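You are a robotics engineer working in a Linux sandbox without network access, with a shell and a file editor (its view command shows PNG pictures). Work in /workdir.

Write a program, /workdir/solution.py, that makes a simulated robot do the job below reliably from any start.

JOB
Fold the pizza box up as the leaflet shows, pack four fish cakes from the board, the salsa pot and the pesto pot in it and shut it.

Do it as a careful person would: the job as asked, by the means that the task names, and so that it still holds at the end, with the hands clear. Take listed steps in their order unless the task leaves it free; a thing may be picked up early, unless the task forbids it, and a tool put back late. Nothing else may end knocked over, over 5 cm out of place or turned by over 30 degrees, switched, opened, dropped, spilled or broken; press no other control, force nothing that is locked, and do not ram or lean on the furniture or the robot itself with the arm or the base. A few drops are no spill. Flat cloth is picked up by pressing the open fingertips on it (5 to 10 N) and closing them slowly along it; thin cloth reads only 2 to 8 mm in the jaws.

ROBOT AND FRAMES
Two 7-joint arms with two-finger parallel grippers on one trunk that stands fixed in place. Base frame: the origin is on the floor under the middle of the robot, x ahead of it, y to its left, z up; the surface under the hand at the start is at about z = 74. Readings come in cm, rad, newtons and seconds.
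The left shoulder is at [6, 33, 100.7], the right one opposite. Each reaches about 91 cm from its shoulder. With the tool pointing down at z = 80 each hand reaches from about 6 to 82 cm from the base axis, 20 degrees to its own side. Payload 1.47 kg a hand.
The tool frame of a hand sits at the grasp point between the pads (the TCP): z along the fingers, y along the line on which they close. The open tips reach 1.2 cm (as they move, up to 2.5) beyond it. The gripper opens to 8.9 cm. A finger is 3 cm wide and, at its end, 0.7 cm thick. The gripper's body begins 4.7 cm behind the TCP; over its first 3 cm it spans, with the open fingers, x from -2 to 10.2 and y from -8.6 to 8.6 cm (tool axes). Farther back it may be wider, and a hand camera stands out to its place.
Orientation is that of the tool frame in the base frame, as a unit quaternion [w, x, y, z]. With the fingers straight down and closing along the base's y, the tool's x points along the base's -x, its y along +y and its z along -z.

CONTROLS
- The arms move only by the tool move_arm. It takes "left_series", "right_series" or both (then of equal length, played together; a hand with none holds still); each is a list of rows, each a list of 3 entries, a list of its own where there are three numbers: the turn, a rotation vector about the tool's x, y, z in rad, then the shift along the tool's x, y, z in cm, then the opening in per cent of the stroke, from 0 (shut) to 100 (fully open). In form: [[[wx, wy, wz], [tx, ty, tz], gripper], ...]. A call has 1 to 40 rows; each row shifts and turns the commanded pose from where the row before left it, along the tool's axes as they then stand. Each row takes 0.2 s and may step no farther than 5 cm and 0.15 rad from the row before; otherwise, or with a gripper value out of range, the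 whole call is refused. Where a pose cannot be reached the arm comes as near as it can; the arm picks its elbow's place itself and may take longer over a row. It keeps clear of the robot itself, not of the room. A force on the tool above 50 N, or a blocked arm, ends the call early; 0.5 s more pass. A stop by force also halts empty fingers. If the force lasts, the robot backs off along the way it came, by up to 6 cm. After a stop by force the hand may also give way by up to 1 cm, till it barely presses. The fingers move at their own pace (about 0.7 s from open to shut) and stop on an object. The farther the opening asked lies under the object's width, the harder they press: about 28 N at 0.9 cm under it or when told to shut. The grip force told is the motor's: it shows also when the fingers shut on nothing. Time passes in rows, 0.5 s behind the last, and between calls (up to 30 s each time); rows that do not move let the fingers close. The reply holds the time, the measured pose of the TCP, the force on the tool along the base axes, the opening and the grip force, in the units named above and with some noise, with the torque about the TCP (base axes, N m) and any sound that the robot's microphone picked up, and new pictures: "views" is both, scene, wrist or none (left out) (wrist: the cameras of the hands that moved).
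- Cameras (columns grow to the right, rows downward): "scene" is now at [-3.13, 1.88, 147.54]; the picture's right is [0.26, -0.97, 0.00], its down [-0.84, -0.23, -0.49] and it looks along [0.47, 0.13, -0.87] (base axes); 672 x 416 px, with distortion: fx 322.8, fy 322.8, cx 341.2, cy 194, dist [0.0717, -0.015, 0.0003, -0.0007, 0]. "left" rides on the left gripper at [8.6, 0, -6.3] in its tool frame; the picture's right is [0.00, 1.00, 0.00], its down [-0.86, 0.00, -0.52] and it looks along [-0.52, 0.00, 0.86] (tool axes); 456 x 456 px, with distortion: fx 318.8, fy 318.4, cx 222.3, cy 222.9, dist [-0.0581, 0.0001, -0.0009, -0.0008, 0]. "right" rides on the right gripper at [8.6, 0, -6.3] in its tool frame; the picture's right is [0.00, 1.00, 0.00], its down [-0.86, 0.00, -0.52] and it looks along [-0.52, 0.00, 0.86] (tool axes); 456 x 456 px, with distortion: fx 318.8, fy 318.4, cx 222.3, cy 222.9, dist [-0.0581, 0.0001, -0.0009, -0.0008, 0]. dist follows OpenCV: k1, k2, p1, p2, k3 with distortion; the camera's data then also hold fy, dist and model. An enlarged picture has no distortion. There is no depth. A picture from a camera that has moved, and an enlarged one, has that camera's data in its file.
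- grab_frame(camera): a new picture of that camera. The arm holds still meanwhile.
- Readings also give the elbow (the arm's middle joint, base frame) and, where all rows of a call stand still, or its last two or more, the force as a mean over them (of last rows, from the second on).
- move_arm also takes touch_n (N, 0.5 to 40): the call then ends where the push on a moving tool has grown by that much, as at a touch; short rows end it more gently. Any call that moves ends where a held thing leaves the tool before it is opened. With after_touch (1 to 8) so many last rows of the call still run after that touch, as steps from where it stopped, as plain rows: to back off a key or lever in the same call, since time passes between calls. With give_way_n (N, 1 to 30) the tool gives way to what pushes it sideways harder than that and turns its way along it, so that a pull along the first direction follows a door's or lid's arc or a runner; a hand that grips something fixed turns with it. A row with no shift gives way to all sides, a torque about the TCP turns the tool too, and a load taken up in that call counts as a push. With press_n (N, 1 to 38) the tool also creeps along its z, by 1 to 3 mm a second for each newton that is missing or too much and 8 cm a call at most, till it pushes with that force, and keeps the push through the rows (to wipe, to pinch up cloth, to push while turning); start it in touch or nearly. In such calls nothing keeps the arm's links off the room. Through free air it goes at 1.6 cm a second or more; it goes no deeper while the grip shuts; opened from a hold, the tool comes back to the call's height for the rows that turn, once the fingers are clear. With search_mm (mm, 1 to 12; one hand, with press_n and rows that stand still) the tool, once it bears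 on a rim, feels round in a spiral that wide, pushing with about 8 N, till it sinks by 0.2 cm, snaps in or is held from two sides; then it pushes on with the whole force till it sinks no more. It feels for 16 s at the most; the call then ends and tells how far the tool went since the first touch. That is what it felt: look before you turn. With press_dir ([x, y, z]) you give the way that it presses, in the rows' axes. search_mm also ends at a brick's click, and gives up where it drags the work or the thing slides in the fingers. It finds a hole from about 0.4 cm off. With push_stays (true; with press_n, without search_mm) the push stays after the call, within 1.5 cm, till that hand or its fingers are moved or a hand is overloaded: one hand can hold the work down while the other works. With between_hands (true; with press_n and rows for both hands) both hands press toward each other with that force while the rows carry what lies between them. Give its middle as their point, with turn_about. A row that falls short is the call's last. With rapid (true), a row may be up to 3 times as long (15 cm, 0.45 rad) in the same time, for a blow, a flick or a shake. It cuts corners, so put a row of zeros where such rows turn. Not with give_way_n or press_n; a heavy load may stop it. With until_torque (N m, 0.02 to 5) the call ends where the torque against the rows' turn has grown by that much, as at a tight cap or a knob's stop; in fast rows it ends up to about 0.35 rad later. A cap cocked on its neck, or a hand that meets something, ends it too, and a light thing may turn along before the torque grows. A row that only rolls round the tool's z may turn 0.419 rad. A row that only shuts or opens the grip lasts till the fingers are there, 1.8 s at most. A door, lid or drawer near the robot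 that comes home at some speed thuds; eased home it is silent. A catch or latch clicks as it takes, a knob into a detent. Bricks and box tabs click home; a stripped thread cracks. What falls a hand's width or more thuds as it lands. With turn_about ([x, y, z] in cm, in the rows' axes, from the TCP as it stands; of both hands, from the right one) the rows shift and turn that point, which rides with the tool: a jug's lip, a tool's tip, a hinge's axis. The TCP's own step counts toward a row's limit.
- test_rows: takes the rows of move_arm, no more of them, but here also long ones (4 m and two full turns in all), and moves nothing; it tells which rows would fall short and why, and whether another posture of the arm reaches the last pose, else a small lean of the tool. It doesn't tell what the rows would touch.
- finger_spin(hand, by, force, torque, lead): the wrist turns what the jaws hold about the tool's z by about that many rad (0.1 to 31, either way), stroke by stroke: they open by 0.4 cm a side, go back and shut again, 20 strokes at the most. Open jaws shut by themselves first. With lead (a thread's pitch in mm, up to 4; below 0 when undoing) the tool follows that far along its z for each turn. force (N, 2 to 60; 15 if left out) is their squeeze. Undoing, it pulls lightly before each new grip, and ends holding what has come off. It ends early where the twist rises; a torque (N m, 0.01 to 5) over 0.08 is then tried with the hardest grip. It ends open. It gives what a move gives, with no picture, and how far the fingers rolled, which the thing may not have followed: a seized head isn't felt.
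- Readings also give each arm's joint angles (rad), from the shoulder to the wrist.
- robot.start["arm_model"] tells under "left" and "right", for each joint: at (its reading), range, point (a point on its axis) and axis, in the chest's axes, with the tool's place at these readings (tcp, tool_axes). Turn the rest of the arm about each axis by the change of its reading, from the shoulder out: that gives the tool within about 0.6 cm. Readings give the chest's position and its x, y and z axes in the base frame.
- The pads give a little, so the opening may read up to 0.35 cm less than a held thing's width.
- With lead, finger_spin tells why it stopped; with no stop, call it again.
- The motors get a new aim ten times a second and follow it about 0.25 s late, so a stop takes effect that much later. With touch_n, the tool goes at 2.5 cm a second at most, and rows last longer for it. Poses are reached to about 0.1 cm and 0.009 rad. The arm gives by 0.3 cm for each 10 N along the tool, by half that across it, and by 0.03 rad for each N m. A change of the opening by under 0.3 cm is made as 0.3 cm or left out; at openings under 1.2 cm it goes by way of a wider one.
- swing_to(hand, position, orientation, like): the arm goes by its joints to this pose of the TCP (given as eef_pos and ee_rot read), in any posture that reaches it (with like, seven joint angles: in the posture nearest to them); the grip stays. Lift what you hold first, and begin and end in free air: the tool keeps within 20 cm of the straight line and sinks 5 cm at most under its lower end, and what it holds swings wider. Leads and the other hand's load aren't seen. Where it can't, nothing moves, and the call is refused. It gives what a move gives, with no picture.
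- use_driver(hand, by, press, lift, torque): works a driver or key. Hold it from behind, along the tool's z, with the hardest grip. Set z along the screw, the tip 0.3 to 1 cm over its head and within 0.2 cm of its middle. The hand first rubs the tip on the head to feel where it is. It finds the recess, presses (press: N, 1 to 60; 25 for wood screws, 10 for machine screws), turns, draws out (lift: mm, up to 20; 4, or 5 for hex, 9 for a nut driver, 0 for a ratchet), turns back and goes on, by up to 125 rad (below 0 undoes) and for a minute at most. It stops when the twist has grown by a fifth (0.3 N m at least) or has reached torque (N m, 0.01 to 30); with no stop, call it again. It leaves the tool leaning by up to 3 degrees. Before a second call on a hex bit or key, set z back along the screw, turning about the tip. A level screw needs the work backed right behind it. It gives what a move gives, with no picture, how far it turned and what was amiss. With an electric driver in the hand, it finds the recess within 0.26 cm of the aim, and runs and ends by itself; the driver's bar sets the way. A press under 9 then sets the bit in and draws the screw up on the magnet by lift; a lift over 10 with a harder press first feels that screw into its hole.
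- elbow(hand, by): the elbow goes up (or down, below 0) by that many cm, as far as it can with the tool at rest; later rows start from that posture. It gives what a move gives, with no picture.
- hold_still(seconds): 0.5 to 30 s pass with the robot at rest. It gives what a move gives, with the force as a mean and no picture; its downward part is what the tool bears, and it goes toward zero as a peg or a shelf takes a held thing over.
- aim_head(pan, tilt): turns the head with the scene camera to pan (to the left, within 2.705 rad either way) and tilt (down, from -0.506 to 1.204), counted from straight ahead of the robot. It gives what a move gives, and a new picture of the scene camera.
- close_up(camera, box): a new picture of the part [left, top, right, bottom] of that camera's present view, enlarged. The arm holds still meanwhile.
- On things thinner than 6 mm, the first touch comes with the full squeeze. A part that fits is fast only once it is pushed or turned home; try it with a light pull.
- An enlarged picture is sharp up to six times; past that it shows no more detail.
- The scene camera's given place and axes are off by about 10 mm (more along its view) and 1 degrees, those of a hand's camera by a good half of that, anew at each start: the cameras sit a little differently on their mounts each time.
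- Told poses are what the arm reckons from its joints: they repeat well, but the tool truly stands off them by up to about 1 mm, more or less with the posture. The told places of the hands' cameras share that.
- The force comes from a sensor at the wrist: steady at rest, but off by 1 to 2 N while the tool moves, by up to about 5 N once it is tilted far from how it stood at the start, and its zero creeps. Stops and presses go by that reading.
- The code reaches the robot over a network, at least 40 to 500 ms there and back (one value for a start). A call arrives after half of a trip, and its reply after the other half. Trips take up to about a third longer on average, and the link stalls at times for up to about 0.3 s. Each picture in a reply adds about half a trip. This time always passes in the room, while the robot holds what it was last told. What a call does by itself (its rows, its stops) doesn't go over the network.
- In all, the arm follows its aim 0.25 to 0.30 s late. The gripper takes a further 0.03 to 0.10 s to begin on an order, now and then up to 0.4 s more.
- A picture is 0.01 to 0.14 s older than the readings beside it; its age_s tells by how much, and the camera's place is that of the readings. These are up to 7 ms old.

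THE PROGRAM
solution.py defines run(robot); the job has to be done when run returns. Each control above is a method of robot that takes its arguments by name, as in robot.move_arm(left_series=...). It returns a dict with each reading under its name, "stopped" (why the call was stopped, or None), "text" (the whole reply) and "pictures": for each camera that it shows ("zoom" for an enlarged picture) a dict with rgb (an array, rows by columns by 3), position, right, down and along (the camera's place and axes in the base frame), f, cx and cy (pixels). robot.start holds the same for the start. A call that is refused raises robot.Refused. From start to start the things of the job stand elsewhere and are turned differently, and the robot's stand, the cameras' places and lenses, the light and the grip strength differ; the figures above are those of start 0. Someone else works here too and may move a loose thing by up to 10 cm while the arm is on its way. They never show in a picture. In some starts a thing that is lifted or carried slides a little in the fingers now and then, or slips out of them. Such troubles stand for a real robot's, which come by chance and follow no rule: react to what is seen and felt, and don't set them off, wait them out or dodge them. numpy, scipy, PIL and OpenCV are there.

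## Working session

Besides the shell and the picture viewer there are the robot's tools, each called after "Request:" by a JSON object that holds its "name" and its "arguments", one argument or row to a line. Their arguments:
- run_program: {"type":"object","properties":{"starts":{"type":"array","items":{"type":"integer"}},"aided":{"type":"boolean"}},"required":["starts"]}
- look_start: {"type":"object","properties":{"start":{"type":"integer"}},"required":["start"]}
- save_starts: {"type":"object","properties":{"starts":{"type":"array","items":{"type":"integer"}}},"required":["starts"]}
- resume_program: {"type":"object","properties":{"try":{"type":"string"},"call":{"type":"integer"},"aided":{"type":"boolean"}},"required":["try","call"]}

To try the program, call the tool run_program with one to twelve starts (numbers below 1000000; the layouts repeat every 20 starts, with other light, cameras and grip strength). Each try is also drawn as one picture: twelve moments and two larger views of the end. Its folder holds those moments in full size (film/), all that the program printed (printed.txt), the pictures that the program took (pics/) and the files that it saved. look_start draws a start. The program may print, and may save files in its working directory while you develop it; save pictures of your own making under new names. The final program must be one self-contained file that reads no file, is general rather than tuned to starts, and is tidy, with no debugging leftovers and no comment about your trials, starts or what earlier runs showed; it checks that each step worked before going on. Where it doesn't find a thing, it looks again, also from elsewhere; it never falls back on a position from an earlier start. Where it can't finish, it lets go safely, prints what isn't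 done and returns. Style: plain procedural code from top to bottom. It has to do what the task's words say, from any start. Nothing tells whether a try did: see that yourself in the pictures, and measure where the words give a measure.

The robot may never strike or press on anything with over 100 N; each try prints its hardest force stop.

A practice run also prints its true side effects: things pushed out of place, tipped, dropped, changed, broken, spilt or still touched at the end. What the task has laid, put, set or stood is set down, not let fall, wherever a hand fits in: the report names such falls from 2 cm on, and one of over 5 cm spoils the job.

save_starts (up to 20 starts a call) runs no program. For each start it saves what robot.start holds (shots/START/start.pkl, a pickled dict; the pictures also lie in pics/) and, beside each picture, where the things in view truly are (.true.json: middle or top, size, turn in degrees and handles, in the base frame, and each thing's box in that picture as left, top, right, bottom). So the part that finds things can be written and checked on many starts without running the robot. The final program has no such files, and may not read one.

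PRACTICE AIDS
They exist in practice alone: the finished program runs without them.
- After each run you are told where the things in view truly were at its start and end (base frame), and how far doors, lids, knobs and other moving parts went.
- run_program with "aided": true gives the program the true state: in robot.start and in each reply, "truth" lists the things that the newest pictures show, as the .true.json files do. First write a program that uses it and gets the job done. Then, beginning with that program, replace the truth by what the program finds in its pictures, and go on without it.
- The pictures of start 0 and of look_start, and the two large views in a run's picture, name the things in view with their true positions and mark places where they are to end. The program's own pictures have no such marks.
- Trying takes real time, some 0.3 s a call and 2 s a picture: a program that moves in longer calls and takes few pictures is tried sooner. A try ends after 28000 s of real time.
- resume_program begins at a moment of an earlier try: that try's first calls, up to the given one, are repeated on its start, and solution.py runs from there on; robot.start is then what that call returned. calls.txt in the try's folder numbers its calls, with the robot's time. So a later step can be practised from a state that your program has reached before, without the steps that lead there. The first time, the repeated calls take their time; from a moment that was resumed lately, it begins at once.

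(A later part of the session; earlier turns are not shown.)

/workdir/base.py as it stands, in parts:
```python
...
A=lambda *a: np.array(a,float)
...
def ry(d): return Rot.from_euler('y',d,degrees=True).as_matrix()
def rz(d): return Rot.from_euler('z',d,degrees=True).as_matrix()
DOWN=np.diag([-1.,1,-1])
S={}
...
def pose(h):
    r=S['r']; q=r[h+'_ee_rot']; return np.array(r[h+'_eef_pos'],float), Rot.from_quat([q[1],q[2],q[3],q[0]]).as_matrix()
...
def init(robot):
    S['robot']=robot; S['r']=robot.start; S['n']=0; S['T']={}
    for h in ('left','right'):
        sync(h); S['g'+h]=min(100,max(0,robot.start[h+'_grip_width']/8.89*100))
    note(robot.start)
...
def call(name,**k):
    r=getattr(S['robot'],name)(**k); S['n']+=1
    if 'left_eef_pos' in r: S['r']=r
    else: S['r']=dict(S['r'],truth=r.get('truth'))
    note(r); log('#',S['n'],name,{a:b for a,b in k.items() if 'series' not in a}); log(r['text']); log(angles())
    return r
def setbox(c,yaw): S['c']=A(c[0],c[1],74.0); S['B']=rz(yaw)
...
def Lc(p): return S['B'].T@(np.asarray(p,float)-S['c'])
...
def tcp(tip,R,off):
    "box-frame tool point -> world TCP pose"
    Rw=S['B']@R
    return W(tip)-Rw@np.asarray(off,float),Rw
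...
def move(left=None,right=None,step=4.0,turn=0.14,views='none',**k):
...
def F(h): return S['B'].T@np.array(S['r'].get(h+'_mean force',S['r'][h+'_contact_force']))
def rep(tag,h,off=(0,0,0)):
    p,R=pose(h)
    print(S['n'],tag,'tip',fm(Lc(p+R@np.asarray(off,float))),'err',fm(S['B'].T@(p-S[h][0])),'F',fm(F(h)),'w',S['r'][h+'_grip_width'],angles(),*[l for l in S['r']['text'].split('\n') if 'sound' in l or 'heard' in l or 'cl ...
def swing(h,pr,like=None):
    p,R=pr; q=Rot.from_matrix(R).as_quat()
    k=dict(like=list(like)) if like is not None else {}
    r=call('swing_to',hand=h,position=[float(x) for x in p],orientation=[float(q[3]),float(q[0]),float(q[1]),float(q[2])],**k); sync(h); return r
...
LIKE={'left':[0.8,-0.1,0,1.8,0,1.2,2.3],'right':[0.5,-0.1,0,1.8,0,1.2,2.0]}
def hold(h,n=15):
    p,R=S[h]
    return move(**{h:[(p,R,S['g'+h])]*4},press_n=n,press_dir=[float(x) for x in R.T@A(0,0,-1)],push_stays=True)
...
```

Request:
{"name": "run_program", "arguments": {
  "starts": [16],
  "aided": true
}}

```text
start 16: the program ran to its end; ended at 42 s after 23 calls; force stops 0; side effects: cake box is still touched; picture: runs/008_start16/film.png
truly, at the start (base frame, cm): pizza box middle [47.1, -7.7, 74.1], turned -177.0 degrees; fish cake middle [57.0, 25.8, 76.2], turned 119.0 degrees; pizza box inside top [47.1, -7.8, 74.3], turned -177.0 degrees; fish cake middle [64.9, 28.6, 76.2], turned 169.0 degrees; fish cake middle [54.1, 34.0, 76.2], turned 19.0 degrees; fish cake middle [62.1, 36.7, 76.2], turned 69.0 degrees; salsa pot middle [59.9, 17.3, 76.5], turned -161.0 degrees; pesto pot middle [67.9, 20.1, 76.5], turned -141.0 degrees; pizza box right side middle [35.1, -8.3, 74.1], turned to 0.0 degrees (shut 90.0, open 0.0);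 board middle [61.0, 27.0, 74.6], turned -161.0 degrees; pizza box right front ear middle [34.5, 4.0, 74.1], turned to -0.0 degrees (shut 90.0, open 0.0); pizza box front wall middle [46.5, 4.4, 74.1], turned to -0.0 degrees (shut 90.0, open 0.0); pizza box wall top middle [46.4, 7.1, 74.1], turned to -0.0 degrees (shut 90.0, open 0.0); pizza box right back ear middle [35.7, -20.3, 74.1], turned to 0.0 degrees (shut 90.0, open 0.0); pizza box inner wall middle [46.2, 9.8, 74.1], turned to 0.0 degrees (shut 90.0, open 0.0); pizza box back wall middle [47.7, -19.7, 74.1], turned to -0.0 degrees (shut 90.0, open 0.0)
truly, at the end (base frame, cm): pizza box middle [47.4, -7.8, 74.1], turned -177.0 degrees; fish cake middle [57.0, 25.8, 76.2], turned 119.0 degrees; pizza box inside top [47.4, -8.0, 74.3], turned -177.0 degrees; fish cake middle [64.9, 28.6, 76.2], turned 169.0 degrees; fish cake middle [54.1, 34.0, 76.2], turned 19.0 degrees; fish cake middle [62.1, 36.7, 76.2], turned 69.0 degrees; salsa pot middle [59.9, 17.3, 76.5], turned -161.0 degrees; pesto pot middle [67.9, 20.1, 76.5], turned -141.0 degrees; pizza box right side middle [35.4, -8.4, 74.2], turned to 0.6 degrees (shut 90.0, open 0.0); pizza box front wall middle [46.8, 4.2, 74.2], turned to 0.0 degrees (shut 90.0, open 0.0); pizza box wall top middle [46.7, 7.0, 74.2], turned to -0.0 degrees (shut 90.0, open 0.0); pizza box right back ear middle [36.0, -20.4, 74.2], turned to 0.0 degrees (shut 90.0, open 0.0); pizza box inner wall middle [46.5, 9.6, 74.2], turned to -0.0 degrees (shut 90.0, open 0.0); pizza box left front ear middle [58.9, 5.0, 74.2], turned to 0.0 degrees (shut 90.0, open 0.0); pizza box left side middle [59.5, -7.2, 74.2], turned to 0.0 degrees (shut 90.0, open 0.0); pizza box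 back wall middle [48.0, -19.9, 74.1], turned to 0.0 degrees (shut 90.0, open 0.0)
truly, parts that move: pizza box right side turns from 90 (shut) to 0 (open) degrees: 0 at the start, 0 to 0.6 on the way, 0.6 at the end; pizza box right front ear turns from 90 (shut) to 0 (open) degrees: -0 at the start, -0 to -0 on the way, -0 at the end; pizza box front wall turns from 90 (shut) to 0 (open) degrees: -0 at the start, -0 to -0 on the way, 0 at the end; pizza box wall top turns from 90 (shut) to 0 (open) degrees: -0 at the start, -0 to -0 on the way, -0 at the end; pizza box right back ear turns from 90 (shut) to 0 (open) degrees: 0 at the start, 0 to 0 on the way, 0 at the end; pizza box inner wall turns from 90 (shut) to 0 (open) degrees: 0 at the start, 0 to 0 on the way, -0 at the end; pizza box back wall turns from 90 (shut) to 0 (open) degrees: -0 at the start, -0 to -0 on the way, 0 at the end; pizza box right lid wing turns from 90 (shut) to 0 (open) degrees: 0 at the start, 0 to 0 on the way, 0 at the end
5 Lhold tip [2.26 5.77 0.69] err [0.00 0.00 0.00] F [-3.60 2.20 12.79] w 0.0 
6 Rtouch tip [-14.99 -4.01 0.06] err [0.00 0.00 0.00] F [-0.34 -0.68 1.50] w 8.88 
7 x-15.0 tip [-15.03 -4.02 0.01] err [-0.02 -0.02 0.07] F [-1.19 -1.98 5.44] w 8.93 
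8 x-14.8 tip [-14.93 -3.99 0.04] err [-0.12 0.01 0.09] F [-3.26 -0.75 5.59] w 8.88 
9 x-14.6 tip [-14.74 -3.96 0.04] err [-0.13 0.04 0.09] F [-3.34 -0.46 5.82] w 8.88 
10 x-14.5 tip [-14.59 -3.91 0.05] err [-0.08 0.09 0.10] F [-3.31 -0.50 5.66] w 8.93 
11 x-14.4 tip [-14.55 -3.90 0.05] err [-0.14 0.10 0.10] F [-3.34 -0.36 5.45] w 8.93 
12 x-14.3 tip [-14.36 -3.90 0.06] err [-0.05 0.10 0.12] F [-2.56 -0.58 4.69] w 8.88 
13 x-14.2 tip [-14.27 -3.89 0.06] err [-0.06 0.09 0.12] F [-2.62 -0.19 4.29] w 8.88 
14 x-14.1 tip [-14.18 -3.87 0.06] err [-0.08 0.12 0.12] F [-3.55 -0.19 4.55] w 8.88 
15 arc0 tip [-14.18 -3.89 0.07] err [-0.08 0.10 -0.00] F [-2.49 0.87 1.42] w 8.88 
16 arc3 tip [-14.08 -4.03 0.19] err [0.01 -0.05 -0.06] F [-1.40 0.43 -0.69] w 8.88 rs=1
17 arc6 tip [-14.05 -4.01 0.43] err [0.02 -0.02 -0.02] F [0.02 -0.09 -0.18] w 8.88 rs=1
18 arc10 tip [-13.98 -3.99 0.72] err [0.05 -0.00 0.01] F [-0.04 -0.04 -0.09] w 8.88 rs=1
19 arc20 tip [-13.79 -4.00 1.37] err [0.04 -0.01 0.03] F [-0.11 -0.08 -0.15] w 8.88 rs=1
20 arc30 tip [-13.45 -3.99 1.94] err [0.05 0.00 -0.00] F [-0.09 -0.16 -0.15] w 8.88 rs=1
21 arc45 tip [-12.75 -3.98 2.72] err [0.05 0.00 -0.01] F [-0.12 -0.15 -0.17] w 8.88 rs=1
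22 arc60 tip [-11.88 -4.05 3.36] err [-0.01 -0.06 0.03] F [-0.08 -0.11 -0.15] w 8.88 rs=1
22 L tip [2.34 5.75 0.69] err [0.08 -0.01 0.00] F [-4.10 2.19 19.12] w 0.0 rs=1
23 free tip [-14.87 -3.88 3.31] err [-0.01 -0.05 -0.02] F [-0.03 0.07 -0.24] w 8.88 rs=1
```

```bash
cd /workdir; cat > e1.py <<'E'
def run(robot):
    init(robot)
    setbox((47.1,-7.7),3)
    T=(0,0,2.5)
    RR=ry(-3.5)@rz(90)@DOWN
    TR=(0,4.44,1.2)
    z0=0.06
    move(right=[(*tcp((-14.2,-4,z0-0.05),RR,TR),100)]*3); rep('x','right',TR)
    for x in (-14.1,-14.0,-13.9,-13.8,-13.7,-13.6):
        move(right=[(*tcp((x,-4,z0-0.05),RR,TR),100)]*3); rep('x%.1f'%x,'right',TR)
        if F('right')[0]<-7: break
    L=-9.35-x
    for a in (3,6,10,20,30,45,60):
        t=np.radians(a)
        move(right=[(*tcp((-9.35-L*np.cos(t),-4,z0+L*np.sin(t)*0.85),RR,TR),100)]*3,step=0.3); rep('arc%d'%a,'right',TR)
    rep('L','left',T)
    move(right=[(S['right'][0]+A(-3,0,0),S['right'][1],100)]*3,step=1); rep('free','right',TR)
E
cat base.py e1.py > solution.py; cat runs/008_start16/calls.txt | sed -n 10,20p
```

```text
10 23.7 s move_arm
11 24.9 s move_arm
12 26.2 s move_arm
13 27.4 s move_arm
14 28.6 s move_arm
15 29.9 s move_arm
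16 31.1 s move_arm
17 32.3 s move_arm
18 33.5 s move_arm
19 35.2 s move_arm
20 36.8 s move_arm
```

Request:
{"name": "resume_program", "arguments": {
  "try": "runs/008_start16",
  "call": 13,
  "aided": true
}}

```text
start 16: the program ran to its end; ended at 45 s after 12 calls; force stops 0; side effects: cake box is still touched; picture: runs/009_start16/film.png
truly, at the start (base frame, cm): pizza box middle [47.1, -7.7, 74.1], turned -177.0 degrees; fish cake middle [57.0, 25.8, 76.2], turned 119.0 degrees; pizza box inside top [47.1, -7.8, 74.3], turned -177.0 degrees; fish cake middle [64.9, 28.6, 76.2], turned 169.0 degrees; fish cake middle [54.1, 34.0, 76.2], turned 19.0 degrees; fish cake middle [62.1, 36.7, 76.2], turned 69.0 degrees; salsa pot middle [59.9, 17.3, 76.5], turned -161.0 degrees; pesto pot middle [67.9, 20.1, 76.5], turned -141.0 degrees; pizza box right side middle [35.1, -8.3, 74.1], turned to 0.0 degrees (shut 90.0, open 0.0); board middle [61.0, 27.0, 74.6], turned -161.0 degrees; pizza box right front ear middle [34.5, 4.0, 74.1], turned to -0.0 degrees (shut 90.0, open 0.0); pizza box front wall middle [46.5, 4.4, 74.1], turned to -0.0 degrees (shut 90.0, open 0.0); pizza box wall top middle [46.4, 7.1, 74.1], turned to -0.0 degrees (shut 90.0, open 0.0); pizza box right back ear middle [35.7, -20.3, 74.1], turned to 0.0 degrees (shut 90.0, open 0.0); pizza box inner wall middle [46.2, 9.8, 74.1], turned to 0.0 degrees (shut 90.0, open 0.0); pizza box back wall middle [47.7, -19.7, 74.1], turned to -0.0 degrees (shut 90.0, open 0.0)
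truly, at the end (base frame, cm): pizza box middle [47.6, -7.9, 74.1], turned -177.0 degrees; fish cake middle [57.0, 25.8, 76.2], turned 119.0 degrees; pizza box inside top [47.6, -8.1, 74.3], turned -177.0 degrees; fish cake middle [64.9, 28.6, 76.2], turned 169.0 degrees; fish cake middle [54.1, 34.0, 76.2], turned 19.0 degrees; fish cake middle [62.1, 36.7, 76.2], turned 69.0 degrees; salsa pot middle [59.9, 17.3, 76.5], turned -161.0 degrees; pesto pot middle [67.9, 20.1, 76.5], turned -141.0 degrees; pizza box right side middle [35.6, -8.6, 74.2], turned to 1.1 degrees (shut 90.0, open 0.0); pizza box front wall middle [46.9, 4.2, 74.2], turned to 0.0 degrees (shut 90.0, open 0.0); pizza box wall top middle [46.7, 6.9, 74.2], turned to -0.0 degrees (shut 90.0, open 0.0); pizza box right back ear middle [36.3, -20.6, 74.2], turned to 0.0 degrees (shut 90.0, open 0.0); pizza box inner wall middle [46.6, 9.6, 74.2], turned to -0.0 degrees (shut 90.0, open 0.0); pizza box left front ear middle [58.9, 5.0, 74.2], turned to 0.0 degrees (shut 90.0, open 0.0); pizza box left side middle [59.6, -7.2, 74.2], turned to 0.0 degrees (shut 90.0, open 0.0); pizza box back wall middle [48.3, -19.9, 74.1], turned to 0.0 degrees (shut 90.0, open 0.0)
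truly, parts that move: pizza box right side turns from 90 (shut) to 0 (open) degrees: 0 at the start, 0 to 1.6 on the way, 1.1 at the end; pizza box right front ear turns from 90 (shut) to 0 (open) degrees: -0 at the start, -0 to -0 on the way, -0 at the end; pizza box front wall turns from 90 (shut) to 0 (open) degrees: -0 at the start, -0 to -0 on the way, 0 at the end; pizza box wall top turns from 90 (shut) to 0 (open) degrees: -0 at the start, -0 to -0 on the way, -0 at the end; pizza box right back ear turns from 90 (shut) to 0 (open) degrees: 0 at the start, 0 to 0 on the way, 0 at the end; pizza box inner wall turns from 90 (shut) to 0 (open) degrees: 0 at the start, 0 to 0 on the way, -0 at the end; pizza box back wall turns from 90 (shut) to 0 (open) degrees: -0 at the start, -0 to -0 on the way, 0 at the end; pizza box right lid wing turns from 90 (shut) to 0 (open) degrees: 0 at the start, 0 to 0 on the way, 0 at the end
1 x tip [-14.21 -3.91 0.05] err [-0.01 0.08 0.04] F [-3.11 1.80 6.26] w 8.88 
2 x-14.1 tip [-14.18 -3.91 0.04] err [-0.08 0.08 0.02] F [-4.93 1.05 7.89] w 8.93 
3 x-14.0 tip [-14.17 -3.94 0.03] err [-0.17 0.05 0.01] F [-5.23 0.91 8.20] w 8.93 
4 x-13.9 tip [-14.16 -3.94 0.02] err [-0.26 0.06 -0.01] F [-7.19 0.26 9.61] w 8.93 
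5 arc3 tip [-13.99 -4.06 0.06] err [-0.11 -0.06 -0.17] F [-2.94 0.39 1.02] w 8.88 
6 arc6 tip [-13.90 -4.16 0.21] err [-0.04 -0.17 -0.20] F [-2.50 -0.37 -1.03] w 8.88 rs=2
7 arc10 tip [-13.74 -4.08 0.54] err [0.08 -0.09 -0.14] F [-0.23 -0.09 -0.24] w 8.88 rs=1
8 arc20 tip [-13.59 -4.14 1.14] err [0.02 -0.16 -0.19] F [-0.04 -0.20 -0.24] w 8.88 rs=1
9 arc30 tip [-13.30 -4.03 1.81] err [-0.03 -0.05 -0.13] F [-0.12 -0.11 -0.13] w 8.88 rs=1
10 arc45 tip [-12.58 -4.13 2.60] err [-0.03 -0.14 -0.14] F [-0.21 -0.11 -0.28] w 8.88 rs=1
11 arc60 tip [-11.69 -4.08 3.27] err [-0.09 -0.10 -0.09] F [-0.15 -0.09 -0.29] w 8.88 rs=1
11 L tip [2.47 5.71 0.69] err [0.16 -0.07 0.01] F [-4.16 2.10 19.88] w 0.0 rs=1
12 free tip [-14.63 -3.96 3.22] err [-0.03 -0.13 -0.14] F [-0.22 -0.05 -0.16] w 8.88 rs=1
```

```bash
cd /workdir; cat >> base.py <<'E'
def tipL(h,off):
    p,R=pose(h); return Lc(p+R@np.asarray(off,float))
def truebox():
    t=S['T']['pizza box']; setbox(t['centre'],np.degrees(np.arctan2(S['B'][1,0],S['B'][0,0]))); print('box',t['centre'],t['yaw'])
E
cat > e1.py <<'E'
def run(robot):
    init(robot); S['pic']=robot.start['pictures']['scene']
    setbox((47.1,-7.7),3)
    T=(0,0,1.2)
    RL=ry(15)@rz(180)@DOWN
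    RR=ry(-3.5)@rz(90)@DOWN
    TR=(0,4.44,1.2)
    swing('right',tcp((-15,-5,25),RR,TR),LIKE['right'])
    swing('left',tcp((6,5,20),RL,T),[0.8,-0.1,0,1.8,0,1.2,0.8])
    move(right=[(*tcp((-15.0,-1,8),RR,TR),100)],left=[(*tcp((6,0,10),RL,T),100)])
    move(left=[(*tcp((6,0,1.2),RL,T),100)],right=[(*tcp((-15.0,-1,0.8),RR,TR),100)])
    move(left=[(*tcp((6,0,-1),RL,T),100)],step=0.1,touch_n=3); rep('Ltouch','left',T)
    move(left=[(S['left'][0]-A(0,0,0.7),S['left'][1],100)]*3); rep('Lpress','left',T); truebox()
    move(right=[(*tcp((-15.0,-1,-1),RR,TR),100)],step=0.1,touch_n=2); rep('Rtouch','right',TR); rep('L','left',T)
    z0=Lc(S['right'][0]+S['right'][1]@TR)[2]
    move(right=[(*tcp((-13.5,-1,z0-0.03),RR,TR),100)],step=0.1,touch_n=6); rep('Redge','right',TR); rep('L','left',T)
    x=tipL('right',TR)[0]+0.3
    L=-9.65-x
    for a in (0,3,6,10,20,30,45,60):
        t=np.radians(a)
        move(right=[(*tcp((-9.65-L*np.cos(t),-1,z0+L*np.sin(t)*0.85),RR,TR),100)]*3,step=0.3); rep('arc%d'%a,'right',TR)
    rep('L','left',T)
    move(right=[(S['right'][0]+A(-3,0,0),S['right'][1],100)]*3,step=1); rep('free','right',TR)
E
cat base.py e1.py > solution.py
```

```text
(no output)
```

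Request:
{"name": "run_program", "arguments": {
  "starts": [16],
  "aided": true
}}

```text
start 16: the program ran to its end; ended at 35 s after 17 calls; force stops 0; side effects: cake box is still touched; picture: runs/010_start16/film.png
truly, at the start (base frame, cm): pizza box middle [47.1, -7.7, 74.1], turned -177.0 degrees; fish cake middle [57.0, 25.8, 76.2], turned 119.0 degrees; pizza box inside top [47.1, -7.8, 74.3], turned -177.0 degrees; fish cake middle [64.9, 28.6, 76.2], turned 169.0 degrees; fish cake middle [54.1, 34.0, 76.2], turned 19.0 degrees; fish cake middle [62.1, 36.7, 76.2], turned 69.0 degrees; salsa pot middle [59.9, 17.3, 76.5], turned -161.0 degrees; pesto pot middle [67.9, 20.1, 76.5], turned -141.0 degrees; pizza box right side middle [35.1, -8.3, 74.1], turned to 0.0 degrees (shut 90.0, open 0.0); board middle [61.0, 27.0, 74.6], turned -161.0 degrees; pizza box right front ear middle [34.5, 4.0, 74.1], turned to -0.0 degrees (shut 90.0, open 0.0); pizza box front wall middle [46.5, 4.4, 74.1], turned to -0.0 degrees (shut 90.0, open 0.0); pizza box wall top middle [46.4, 7.1, 74.1], turned to -0.0 degrees (shut 90.0, open 0.0); pizza box right back ear middle [35.7, -20.3, 74.1], turned to 0.0 degrees (shut 90.0, open 0.0); pizza box inner wall middle [46.2, 9.8, 74.1], turned to 0.0 degrees (shut 90.0, open 0.0); pizza box back wall middle [47.7, -19.7, 74.1], turned to -0.0 degrees (shut 90.0, open 0.0)
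truly, at the end (base frame, cm): pizza box middle [47.2, -7.7, 74.2], turned -177.0 degrees; fish cake middle [57.0, 25.8, 76.2], turned 119.0 degrees; pizza box inside top [47.2, -7.9, 74.3], turned -177.0 degrees; fish cake middle [64.9, 28.6, 76.2], turned 169.0 degrees; fish cake middle [54.1, 34.0, 76.2], turned 19.0 degrees; fish cake middle [62.1, 36.7, 76.2], turned 69.0 degrees; salsa pot middle [59.9, 17.3, 76.5], turned -161.0 degrees; pesto pot middle [67.9, 20.1, 76.5], turned -141.0 degrees; pizza box right side middle [35.2, -8.3, 74.2], turned to -0.0 degrees (shut 90.0, open 0.0); pizza box left side middle [59.3, -7.1, 74.2], turned to 0.0 degrees (shut 90.0, open 0.0); pizza box right back ear middle [35.8, -20.3, 74.2], turned to 0.0 degrees (shut 90.0, open 0.0); pizza box back wall middle [47.8, -19.8, 74.2], turned to -0.0 degrees (shut 90.0, open 0.0); pizza box left front ear middle [58.7, 5.1, 74.2], turned to 0.0 degrees (shut 90.0, open 0.0); pizza box front wall middle [46.6, 4.3, 74.2], turned to 0.0 degrees (shut 90.0, open 0.0); pizza box right front ear middle [34.6, 3.9, 74.2], turned to 0.0 degrees (shut 90.0, open 0.0); pizza box wall top middle [46.5, 7.1, 74.2], turned to -0.0 degrees (shut 90.0, open 0.0)
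truly, parts that move: pizza box right side turns from 90 (shut) to 0 (open) degrees: 0 at the start, 0 to 0 on the way, -0 at the end; pizza box right front ear turns from 90 (shut) to 0 (open) degrees: -0 at the start, -0 to -0 on the way, 0 at the end; pizza box front wall turns from 90 (shut) to 0 (open) degrees: -0 at the start, -0 to -0 on the way, 0 at the end; pizza box wall top turns from 90 (shut) to 0 (open) degrees: -0 at the start, -0 to -0 on the way, -0 at the end; pizza box right back ear turns from 90 (shut) to 0 (open) degrees: 0 at the start, 0 to 0 on the way, 0 at the end; pizza box inner wall turns from 90 (shut) to 0 (open) degrees: 0 at the start, 0 to 0 on the way, 0 at the end; pizza box back wall turns from 90 (shut) to 0 (open) degrees: -0 at the start, -0 to -0 on the way, -0 at the end; pizza box right lid wing turns from 90 (shut) to 0 (open) degrees: 0 at the start, 0 to 0 on the way, 0 at the end
5 Ltouch tip [6.05 -0.11 0.68] err [0.00 0.00 0.00] F [-0.32 -0.28 0.80] w 8.88 
6 Lpress tip [6.15 -0.22 0.64] err [0.08 -0.11 0.66] F [-2.68 1.17 9.97] w 8.93 
box [47.2, -7.7, 74.1] -177.0
7 Rtouch tip [-15.03 -1.04 0.10] err [0.00 0.00 0.00] F [-0.09 0.11 -0.10] w 8.88 
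7 L tip [6.04 -0.22 0.68] err [0.07 -0.12 0.70] F [-0.93 -0.55 1.10] w 8.88 
8 Redge tip [-14.72 -0.97 0.06] err [0.00 0.00 0.00] F [0.10 -0.01 0.30] w 8.88 
8 L tip [6.04 -0.22 0.68] err [0.07 -0.11 0.70] F [-0.73 -0.56 0.30] w 8.88 
9 arc0 tip [-14.40 -1.04 0.07] err [0.02 -0.06 -0.04] F [-0.16 -0.04 0.24] w 8.88 
10 arc3 tip [-14.42 -1.03 0.27] err [-0.01 -0.05 -0.04] F [-0.01 -0.08 -0.13] w 8.88 
11 arc6 tip [-14.41 -1.05 0.44] err [-0.02 -0.07 -0.08] F [-0.10 -0.02 -0.15] w 8.88 
12 arc10 tip [-14.32 -1.02 0.76] err [0.03 -0.03 -0.04] F [-0.05 -0.04 -0.14] w 8.88 
13 arc20 tip [-14.07 -0.96 1.43] err [0.06 0.03 -0.05] F [-0.02 -0.08 -0.14] w 8.88 
14 arc30 tip [-13.81 -1.02 2.09] err [-0.03 -0.04 -0.03] F [-0.05 0.06 -0.18] w 8.88 
15 arc45 tip [-13.01 -1.00 2.92] err [0.01 -0.01 -0.04] F [-0.14 -0.02 -0.15] w 8.88 
16 arc60 tip [-12.06 -1.04 3.61] err [-0.03 -0.05 0.00] F [-0.18 -0.07 -0.10] w 8.88 
16 L tip [6.04 -0.22 0.69] err [0.07 -0.11 0.71] F [-0.78 -0.32 0.40] w 8.88 
17 free tip [-14.99 -0.88 3.61] err [0.04 -0.05 0.00] F [-0.06 -0.10 -0.12] w 8.88
```

```bash
cd /workdir; cat > e1.py <<'E'
def run(robot):
    init(robot); S['pic']=robot.start['pictures']['scene']
    setbox((47.1,-7.7),3)
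    T=(0,0,1.2)
    RL=ry(15)@rz(180)@DOWN
    RR=ry(-3.5)@rz(90)@DOWN
    TR=(0,4.44,1.2)
    swing('right',tcp((-15,-5,25),RR,TR),LIKE['right'])
    swing('left',tcp((6,5,20),RL,T),[0.8,-0.1,0,1.8,0,1.2,0.8])
    move(right=[(*tcp((-15.0,-1,8),RR,TR),100)],left=[(*tcp((6,0,10),RL,T),100)])
    move(left=[(*tcp((6,0,0.9),RL,T),100)],right=[(*tcp((-15.0,-1,0.8),RR,TR),100)])
    hold('left',25); rep('Lpress','left',T); truebox()
    move(right=[(*tcp((-15.0,-1,-1),RR,TR),100)],step=0.1,touch_n=2); rep('Rtouch','right',TR); rep('L','left',T)
    z0=Lc(S['right'][0]+S['right'][1]@TR)[2]
    for x in np.arange(-14.6,-13.4,0.15):
        move(right=[(*tcp((x,-1,z0-0.03),RR,TR),100)]*3); rep('x%.1f'%x,'right',TR)
        if F('right')[0]+0.5*F('right')[2]<-7: break
    L=-9.65-x
    for a in (3,6,10,20,30,45,60):
        t=np.radians(a)
        move(right=[(*tcp((-9.65-L*np.cos(t),-1,z0+L*np.sin(t)*0.85),RR,TR),100)]*3,step=0.3); rep('arc%d'%a,'right',TR)
    rep('L','left',T)
    move(right=[(S['right'][0]+A(-3,0,0),S['right'][1],100)]*3,step=1); rep('free','right',TR)
E
cat base.py e1.py > solution.py
```

```text
(no output)
```

Request:
{"name": "run_program", "arguments": {
  "starts": [16],
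  "aided": true
}}

```text
start 16: the program ran to its end; ended at 39 s after 22 calls; force stops 0; side effects: cake box is still touched; picture: runs/011_start16/film.png
truly, at the start (base frame, cm): pizza box middle [47.1, -7.7, 74.1], turned -177.0 degrees; fish cake middle [57.0, 25.8, 76.2], turned 119.0 degrees; pizza box inside top [47.1, -7.8, 74.3], turned -177.0 degrees; fish cake middle [64.9, 28.6, 76.2], turned 169.0 degrees; fish cake middle [54.1, 34.0, 76.2], turned 19.0 degrees; fish cake middle [62.1, 36.7, 76.2], turned 69.0 degrees; salsa pot middle [59.9, 17.3, 76.5], turned -161.0 degrees; pesto pot middle [67.9, 20.1, 76.5], turned -141.0 degrees; pizza box right side middle [35.1, -8.3, 74.1], turned to 0.0 degrees (shut 90.0, open 0.0); board middle [61.0, 27.0, 74.6], turned -161.0 degrees; pizza box right front ear middle [34.5, 4.0, 74.1], turned to -0.0 degrees (shut 90.0, open 0.0); pizza box front wall middle [46.5, 4.4, 74.1], turned to -0.0 degrees (shut 90.0, open 0.0); pizza box wall top middle [46.4, 7.1, 74.1], turned to -0.0 degrees (shut 90.0, open 0.0); pizza box right back ear middle [35.7, -20.3, 74.1], turned to 0.0 degrees (shut 90.0, open 0.0); pizza box inner wall middle [46.2, 9.8, 74.1], turned to 0.0 degrees (shut 90.0, open 0.0); pizza box back wall middle [47.7, -19.7, 74.1], turned to -0.0 degrees (shut 90.0, open 0.0)
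truly, at the end (base frame, cm): pizza box middle [48.4, -8.0, 74.1], turned -177.0 degrees; fish cake middle [57.0, 25.8, 76.2], turned 119.0 degrees; pizza box inside top [48.4, -8.1, 74.3], turned -177.0 degrees; fish cake middle [64.9, 28.6, 76.2], turned 169.0 degrees; fish cake middle [54.1, 34.0, 76.2], turned 19.0 degrees; fish cake middle [62.1, 36.7, 76.2], turned 69.0 degrees; salsa pot middle [59.9, 17.3, 76.5], turned -161.0 degrees; pesto pot middle [67.9, 20.1, 76.5], turned -141.0 degrees; pizza box right side middle [36.4, -8.6, 74.6], turned to 11.8 degrees (shut 90.0, open 0.0); pizza box left side middle [60.4, -7.4, 74.2], turned to 1.4 degrees (shut 90.0, open 0.0); pizza box right back ear middle [37.0, -20.6, 74.6], turned to 0.0 degrees (shut 90.0, open 0.0); pizza box right front ear middle [35.8, 3.6, 74.6], turned to 0.0 degrees (shut 90.0, open 0.0); pizza box left front ear middle [59.8, 4.9, 74.2], turned to 0.0 degrees (shut 90.0, open 0.0); pizza box front wall middle [47.8, 4.1, 74.2], turned to 0.3 degrees (shut 90.0, open 0.0); pizza box back wall middle [49.0, -20.0, 74.2], turned to 0.2 degrees (shut 90.0, open 0.0); pizza box wall top middle [47.6, 6.8, 74.2], turned to -0.0 degrees (shut 90.0, open 0.0)
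truly, parts that move: pizza box right side turns from 90 (shut) to 0 (open) degrees: 0 at the start, 0 to 33.6 on the way, 11.8 at the end; pizza box right front ear turns from 90 (shut) to 0 (open) degrees: -0 at the start, -0 to -0 on the way, 0 at the end; pizza box front wall turns from 90 (shut) to 0 (open) degrees: -0 at the start, -0 to 0.3 on the way, 0.3 at the end; pizza box wall top turns from 90 (shut) to 0 (open) degrees: -0 at the start, -0 to -0 on the way, -0 at the end; pizza box right back ear turns from 90 (shut) to 0 (open) degrees: 0 at the start, 0 to 0 on the way, 0 at the end; pizza box inner wall turns from 90 (shut) to 0 (open) degrees: 0 at the start, 0 to 0 on the way, 0 at the end; pizza box back wall turns from 90 (shut) to 0 (open) degrees: -0 at the start, -0 to 0.6 on the way, 0.2 at the end; pizza box right lid wing turns from 90 (shut) to 0 (open) degrees: 0 at the start, 0 to 0 on the way, 0 at the end
5 Lpress tip [6.25 -0.33 0.57] err [0.00 0.00 0.00] F [-4.71 3.16 15.16] w 8.93 
box [47.3, -7.8, 74.1] -177.0
6 Rtouch tip [-15.19 -0.93 0.08] err [0.00 0.00 0.00] F [0.00 0.00 0.00] w 8.88 
6 L tip [6.07 -0.23 0.57] err [0.02 -0.01 0.00] F [-7.36 4.69 24.20] w 8.93 
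7 x-14.6 tip [-14.53 -1.05 0.09] err [0.07 -0.06 0.03] F [-0.54 -0.02 1.08] w 8.88 
8 x-14.4 tip [-14.43 -0.98 0.04] err [0.03 0.02 -0.04] F [-1.65 -0.55 2.62] w 8.88 
9 x-14.3 tip [-14.32 -1.01 0.05] err [-0.02 -0.02 -0.01] F [-1.80 0.19 0.59] w 8.88 
10 x-14.1 tip [-14.29 -1.01 0.05] err [-0.14 -0.02 -0.02] F [-3.70 -0.62 0.74] w 8.88 
11 x-14.0 tip [-14.23 -1.03 0.05] err [-0.22 -0.04 -0.03] F [-5.56 -0.55 1.96] w 8.88 
12 x-13.8 tip [-14.13 -1.02 0.04] err [-0.27 -0.02 -0.04] F [-6.78 0.02 2.82] w 8.93 
13 x-13.7 tip [-14.06 -1.01 0.06] err [-0.34 0.01 -0.04] F [-8.44 -1.53 3.93] w 8.93 
14 x-13.5 tip [-13.97 -1.07 0.06] err [-0.40 -0.05 -0.05] F [-9.95 -0.58 4.86] w 8.93 
15 arc3 tip [-13.93 -1.11 0.08] err [-0.37 -0.10 -0.20] F [-7.64 -0.19 -0.10] w 8.88 
16 arc6 tip [-13.86 -1.12 0.17] err [-0.32 -0.10 -0.29] F [-7.69 -0.59 -0.64] w 8.88 rs=2
17 arc10 tip [-13.85 -1.13 0.38] err [-0.35 -0.12 -0.31] F [-7.53 -0.60 -0.92] w 8.93 rs=4
18 arc20 tip [-13.75 -1.12 0.91] err [-0.42 -0.10 -0.32] F [-8.03 -1.07 -2.32] w 8.88 rs=9
19 arc30 tip [-13.60 -1.11 1.38] err [-0.56 -0.09 -0.41] F [-9.93 -1.20 -2.20] w 8.93 ls=1 rs=11
20 arc45 tip [-13.17 -1.16 2.06] err [-0.74 -0.13 -0.43] F [-13.30 -1.47 -1.74] w 8.93 bw=1 ls=2 rs=14
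21 arc60 tip [-12.45 -1.16 2.74] err [-0.82 -0.13 -0.31] F [-16.14 -2.40 4.20] w 8.93 ls=1 rs=34
21 L tip [7.04 -0.23 0.49] err [0.96 0.01 -0.07] F [4.76 2.86 25.30] w 8.95 ls=1 rs=34
22 free tip [-14.51 -0.90 2.88] err [0.09 -0.06 -0.07] F [-0.14 -0.07 -0.09] w 8.88 ls=1 rs=12
```

```bash
cd /workdir; cat >> base.py <<'E'
def depth(w):
    return 1.2+5.5*(np.sqrt(1-(w/11-0.16)**2)-0.7615)
def pct(w): return float(np.clip(w/8.89*100,0,100))
def fing(p,R,w,side):
    "pose with the pad's end of finger `side` (+1/-1 along tool y; 0 middle) at box point p"
    return (*tcp(p,R,(0,side*w/2,depth(w))),pct(w))
def ftip(h,side):
    w=S['r'][h+'_grip_width']; return (0,side*w/2,depth(w))
E
cat > e1.py <<'E'
def run(robot):
    init(robot); S['pic']=robot.start['pictures']['scene']
    setbox((47.1,-7.7),3)
    T=(0,0,1.2)
    RL=ry(15)@rz(180)@DOWN
    R=lambda f: ry(f)@rz(90)@DOWN
    xi=-8.2
    swing('right',fing((xi,0,20),R(-2.5),7.3,-1)[:2],LIKE['right'])
    move(right=[fing((xi,0,1.2),R(-2.5),7.3,-1)])
    move(right=[fing((xi,0,-0.5),R(-2.5),7.3,-1)]*3,step=0.3); rep('press','right',ftip('right',-1))
    for a in (0,5,10,20,30,40,50):
        t=np.radians(a); dx=xi+9.65+4.85*np.cos(t); dz=4.85*np.sin(t)
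        f=np.degrees(np.arctan2(dz,dx))*0.9-2.5; w=np.hypot(dx,dz)-0.5
        move(right=[fing((xi,0,-0.5+0.6*np.sin(np.radians(max(f,0)))),R(f),w,-1)]*4,step=0.3,turn=0.05); rep('arc%d'%a,'right',ftip('right',-1)); print(S['r']['right_finger_force'],S['r']['right_ft_torque'])
    truebox()
    move(right=[fing((xi,0,0),R(f),8.8,-1)]*3,step=0.3,turn=0.05); rep('open','right',ftip('right',-1))
    move(right=[fing((xi,0,8),R(f),8.8,-1)]); rep('up','right',ftip('right',-1))
    truebox()
    R0=ry(-20)@rz(90)@DOWN
    move(right=[fing((-16,0,8),R0,0,0)]); 
    swing('left',tcp((6,5,20),RL,T),[0.8,-0.1,0,1.8,0,1.2,0.8])
    move(left=[(*tcp((6,0,10),RL,T),100)])
    move(left=[(*tcp((6,0,0.9),RL,T),100)])
    hold('left',30); rep('Lpress','left',T); truebox()
E
cat base.py e1.py > solution.py
```

```text
(no output)
```

Request:
{"name": "run_program", "arguments": {
  "starts": [16],
  "aided": true
}}

```text
start 16: the program ran to its end; ended at 37 s after 17 calls; force stops 0; side effects: cake box is still touched; picture: runs/012_start16/film.png
truly, at the start (base frame, cm): pizza box middle [47.1, -7.7, 74.1], turned -177.0 degrees; fish cake middle [57.0, 25.8, 76.2], turned 119.0 degrees; pizza box inside top [47.1, -7.8, 74.3], turned -177.0 degrees; fish cake middle [64.9, 28.6, 76.2], turned 169.0 degrees; fish cake middle [54.1, 34.0, 76.2], turned 19.0 degrees; fish cake middle [62.1, 36.7, 76.2], turned 69.0 degrees; salsa pot middle [59.9, 17.3, 76.5], turned -161.0 degrees; pesto pot middle [67.9, 20.1, 76.5], turned -141.0 degrees; pizza box right side middle [35.1, -8.3, 74.1], turned to 0.0 degrees (shut 90.0, open 0.0); board middle [61.0, 27.0, 74.6], turned -161.0 degrees; pizza box right front ear middle [34.5, 4.0, 74.1],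 turned to -0.0 degrees (shut 90.0, open 0.0); pizza box front wall middle [46.5, 4.4, 74.1], turned to -0.0 degrees (shut 90.0, open 0.0); pizza box wall top middle [46.4, 7.1, 74.1], turned to -0.0 degrees (shut 90.0, open 0.0); pizza box right back ear middle [35.7, -20.3, 74.1], turned to 0.0 degrees (shut 90.0, open 0.0); pizza box inner wall middle [46.2, 9.8, 74.1], turned to 0.0 degrees (shut 90.0, open 0.0); pizza box back wall middle [47.7, -19.7, 74.1], turned to -0.0 degrees (shut 90.0, open 0.0)
truly, at the end (base frame, cm): pizza box middle [47.1, -7.7, 74.1], turned -177.0 degrees; fish cake middle [57.0, 25.8, 76.2], turned 119.0 degrees; pizza box inside top [47.1, -7.9, 74.3], turned -177.0 degrees; fish cake middle [64.9, 28.6, 76.2], turned 169.0 degrees; fish cake middle [54.1, 34.0, 76.2], turned 19.0 degrees; fish cake middle [62.1, 36.7, 76.2], turned 69.0 degrees; salsa pot middle [59.9, 17.3, 76.5], turned -161.0 degrees; pesto pot middle [67.9, 20.1, 76.5], turned -141.0 degrees; pizza box left side middle [59.1, -7.0, 74.2], turned to 0.0 degrees (shut 90.0, open 0.0); pizza box right side middle [35.0, -8.5, 74.2], turned to 0.0 degrees (shut 90.0, open 0.0); pizza box left back ear middle [59.8, -19.0, 74.2], turned to 0.0 degrees (shut 90.0, open 0.0); pizza box back wall middle [47.8, -19.8, 74.2], turned to 0.0 degrees (shut 90.0, open 0.0); pizza box left front ear middle [58.4, 5.2, 74.2], turned to 0.0 degrees (shut 90.0, open 0.0); pizza box front wall middle [46.3, 4.3, 74.2], turned to 0.0 degrees (shut 90.0, open 0.0); pizza box wall top middle [46.2, 7.1, 74.2], turned to -0.0 degrees (shut 90.0, open 0.0); pizza box right front ear middle [34.3, 3.8, 74.2], turned to 0.0 degrees (shut 90.0, open 0.0)
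truly, parts that move: pizza box right side turns from 90 (shut) to 0 (open) degrees: 0 at the start, 0 to 6.2 on the way, 0 at the end; pizza box right front ear turns from 90 (shut) to 0 (open) degrees: -0 at the start, -0 to -0 on the way, 0 at the end; pizza box front wall turns from 90 (shut) to 0 (open) degrees: -0 at the start, -0 to -0 on the way, 0 at the end; pizza box wall top turns from 90 (shut) to 0 (open) degrees: -0 at the start, -0 to -0 on the way, -0 at the end; pizza box right back ear turns from 90 (shut) to 0 (open) degrees: 0 at the start, 0 to 0 on the way, 0 at the end; pizza box inner wall turns from 90 (shut) to 0 (open) degrees: 0 at the start, 0 to 0 on the way, -0 at the end; pizza box back wall turns from 90 (shut) to 0 (open) degrees: -0 at the start, -0 to -0 on the way, 0 at the end; pizza box right lid wing turns from 90 (shut) to 0 (open) degrees: 0 at the start, 0 to 0 on the way, 0 at the end
3 press tip [-7.95 0.07 0.27] err [0.04 0.06 0.66] F [-4.71 -5.79 19.33] w 7.75 
4 arc0 tip [-8.22 0.24 0.30] err [-0.21 0.24 0.72] F [-8.83 -1.88 19.77] w 6.2 
11.5 [-0.14, 0.34, -0.1]
5 arc5 tip [-7.91 0.26 0.26] err [0.10 0.24 0.63] F [-4.00 -0.02 13.05] w 6.08 rs=2
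8.2 [0.03, -0.39, -0.04]
6 arc10 tip [-7.90 0.26 0.25] err [0.10 0.25 0.60] F [-3.07 -1.56 13.03] w 6.08 rs=6
9.1 [0.03, -0.44, -0.03]
STOP 7 stopped in row 4 (right hand): the held thing left the tool; the commanded pose is now the measured one
7 arc20 tip [-7.78 0.19 0.18] err [0.00 0.00 0.00] F [-0.11 -0.19 2.40] w 5.72 
0.0 [0.01, 0.0, 0.01]
8 arc30 tip [-7.85 0.11 -0.07] err [0.25 0.10 0.22] F [2.34 0.28 4.89] w 5.8 
1.4 [0.03, -0.07, 0.04]
9 arc40 tip [-8.09 0.08 -0.15] err [0.07 0.08 0.09] F [1.54 -0.47 3.70] w 5.6 
0.6 [0.02, -0.01, 0.01]
10 arc50 tip [-8.19 0.03 -0.07] err [0.01 0.02 0.10] F [0.83 -0.05 4.33] w 5.35 
0.1 [0.02, -0.06, 0.03]
box [46.9, -7.6, 74.1] -177.0
11 open tip [-8.13 -0.01 0.09] err [-0.02 -0.00 0.08] F [2.06 -0.58 3.37] w 8.95 
12 up tip [-8.21 0.03 7.98] err [-0.03 0.04 -0.02] F [0.70 0.06 0.90] w 8.85 
box [46.8, -7.6, 74.2] -177.0
17 Lpress tip [6.31 -0.25 0.58] err [0.00 0.00 0.00] F [-4.80 3.97 17.00] w 8.93 
box [47.1, -7.7, 74.1] -177.0
```

```bash
cd /workdir; cat > e1.py <<'E'
def run(robot):
    init(robot); S['pic']=robot.start['pictures']['scene']
    setbox((47.1,-7.7),3)
    T=(0,0,1.2)
    RL=ry(25)@rz(180)@DOWN
    RR=ry(-3.5)@rz(90)@DOWN
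    swing('right',fing((-15,-5,25),RR,8.89,1)[:2],LIKE['right'])
    swing('left',tcp((6,5,20),RL,T),[0.8,-0.1,0,1.8,0,1.2,0.8])
    move(right=[fing((-15.0,0,8),RR,8.89,1)],left=[(*tcp((1.5,0,10),RL,T),100)])
    move(left=[(*tcp((1.5,0,1.1),RL,T),100)],right=[fing((-15.0,0,0.8),RR,8.89,1)])
    hold('left',32); rep('Lpress','left',T); truebox()
    TR=ftip('right',1)
    move(right=[fing((-15.0,0,-1),RR,8.89,1)],step=0.1,touch_n=2); rep('Rtouch','right',TR); rep('L','left',T)
    z0=tipL('right',TR)[2]
    move(right=[fing((-13.4,0,z0-0.05),RR,8.89,1)]*3,step=0.3); rep('edge','right',TR)
    def arc(a):
        t=np.radians(a); return fing((-9.65-4.85*np.cos(t)+np.interp(a,[0,20,40,90],[1.1,1.1,0.7,0.4]),0,z0+4.85*np.sin(t)*np.interp(a,[0,30,70],[1,0.9,0.7])),RR,8.89,1)
    move(right=[arc(a) for a in (4,8,12,16,20,25,30,30,30)]); rep('arc30','right',TR)
    for a in (40,50,60,70):
        move(right=[arc(a-5),arc(a),arc(a),arc(a)]); rep('arc%d'%a,'right',TR)
    rep('L','left',T); truebox()
    move(right=[fing((-15.5,0,3),RR,8.89,1)]*3,step=1); rep('free','right',TR)
    move(right=[fing((-15.5,0,7),RR,8.89,1)]); rep('free','right',TR)
    R2=ry(-15)@rz(90)@DOWN
    move(right=[fing((-16.5,0,7),R2,0,0)]*3)
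    def push(a,r=4.0):
        t=np.radians(a); return fing((-9.65-r*np.cos(t)-0.15*np.sin(t)-0.6,0,0.15+r*np.sin(t)-0.15*np.cos(t)-(0.3 if a>90 else 0.6)),R2,0,0)
    TC=(0,0,2.44)
    for top in (90,110,130,150):
        move(right=[fing((-16,0,6),R2,0,0),fing((-16,0,2.5),R2,0,0)] if top==90 else [push(45)])
        for a in range(top-50,top+1,10):
            if a<60: continue
            move(right=[push(a)]*3,step=0.5); rep('push%d'%a,'right',TC)
        for a in range(top-10,top-51,-10):
            move(right=[push(a)]*3,step=0.5); rep(' back%d'%a,'right',TC)
    move(right=[push(70)]*3,step=0.5)
    call('hold_still',seconds=20); rep('wait','right',TC)
E
cat base.py e1.py > solution.py
```

```text
(no output)
```

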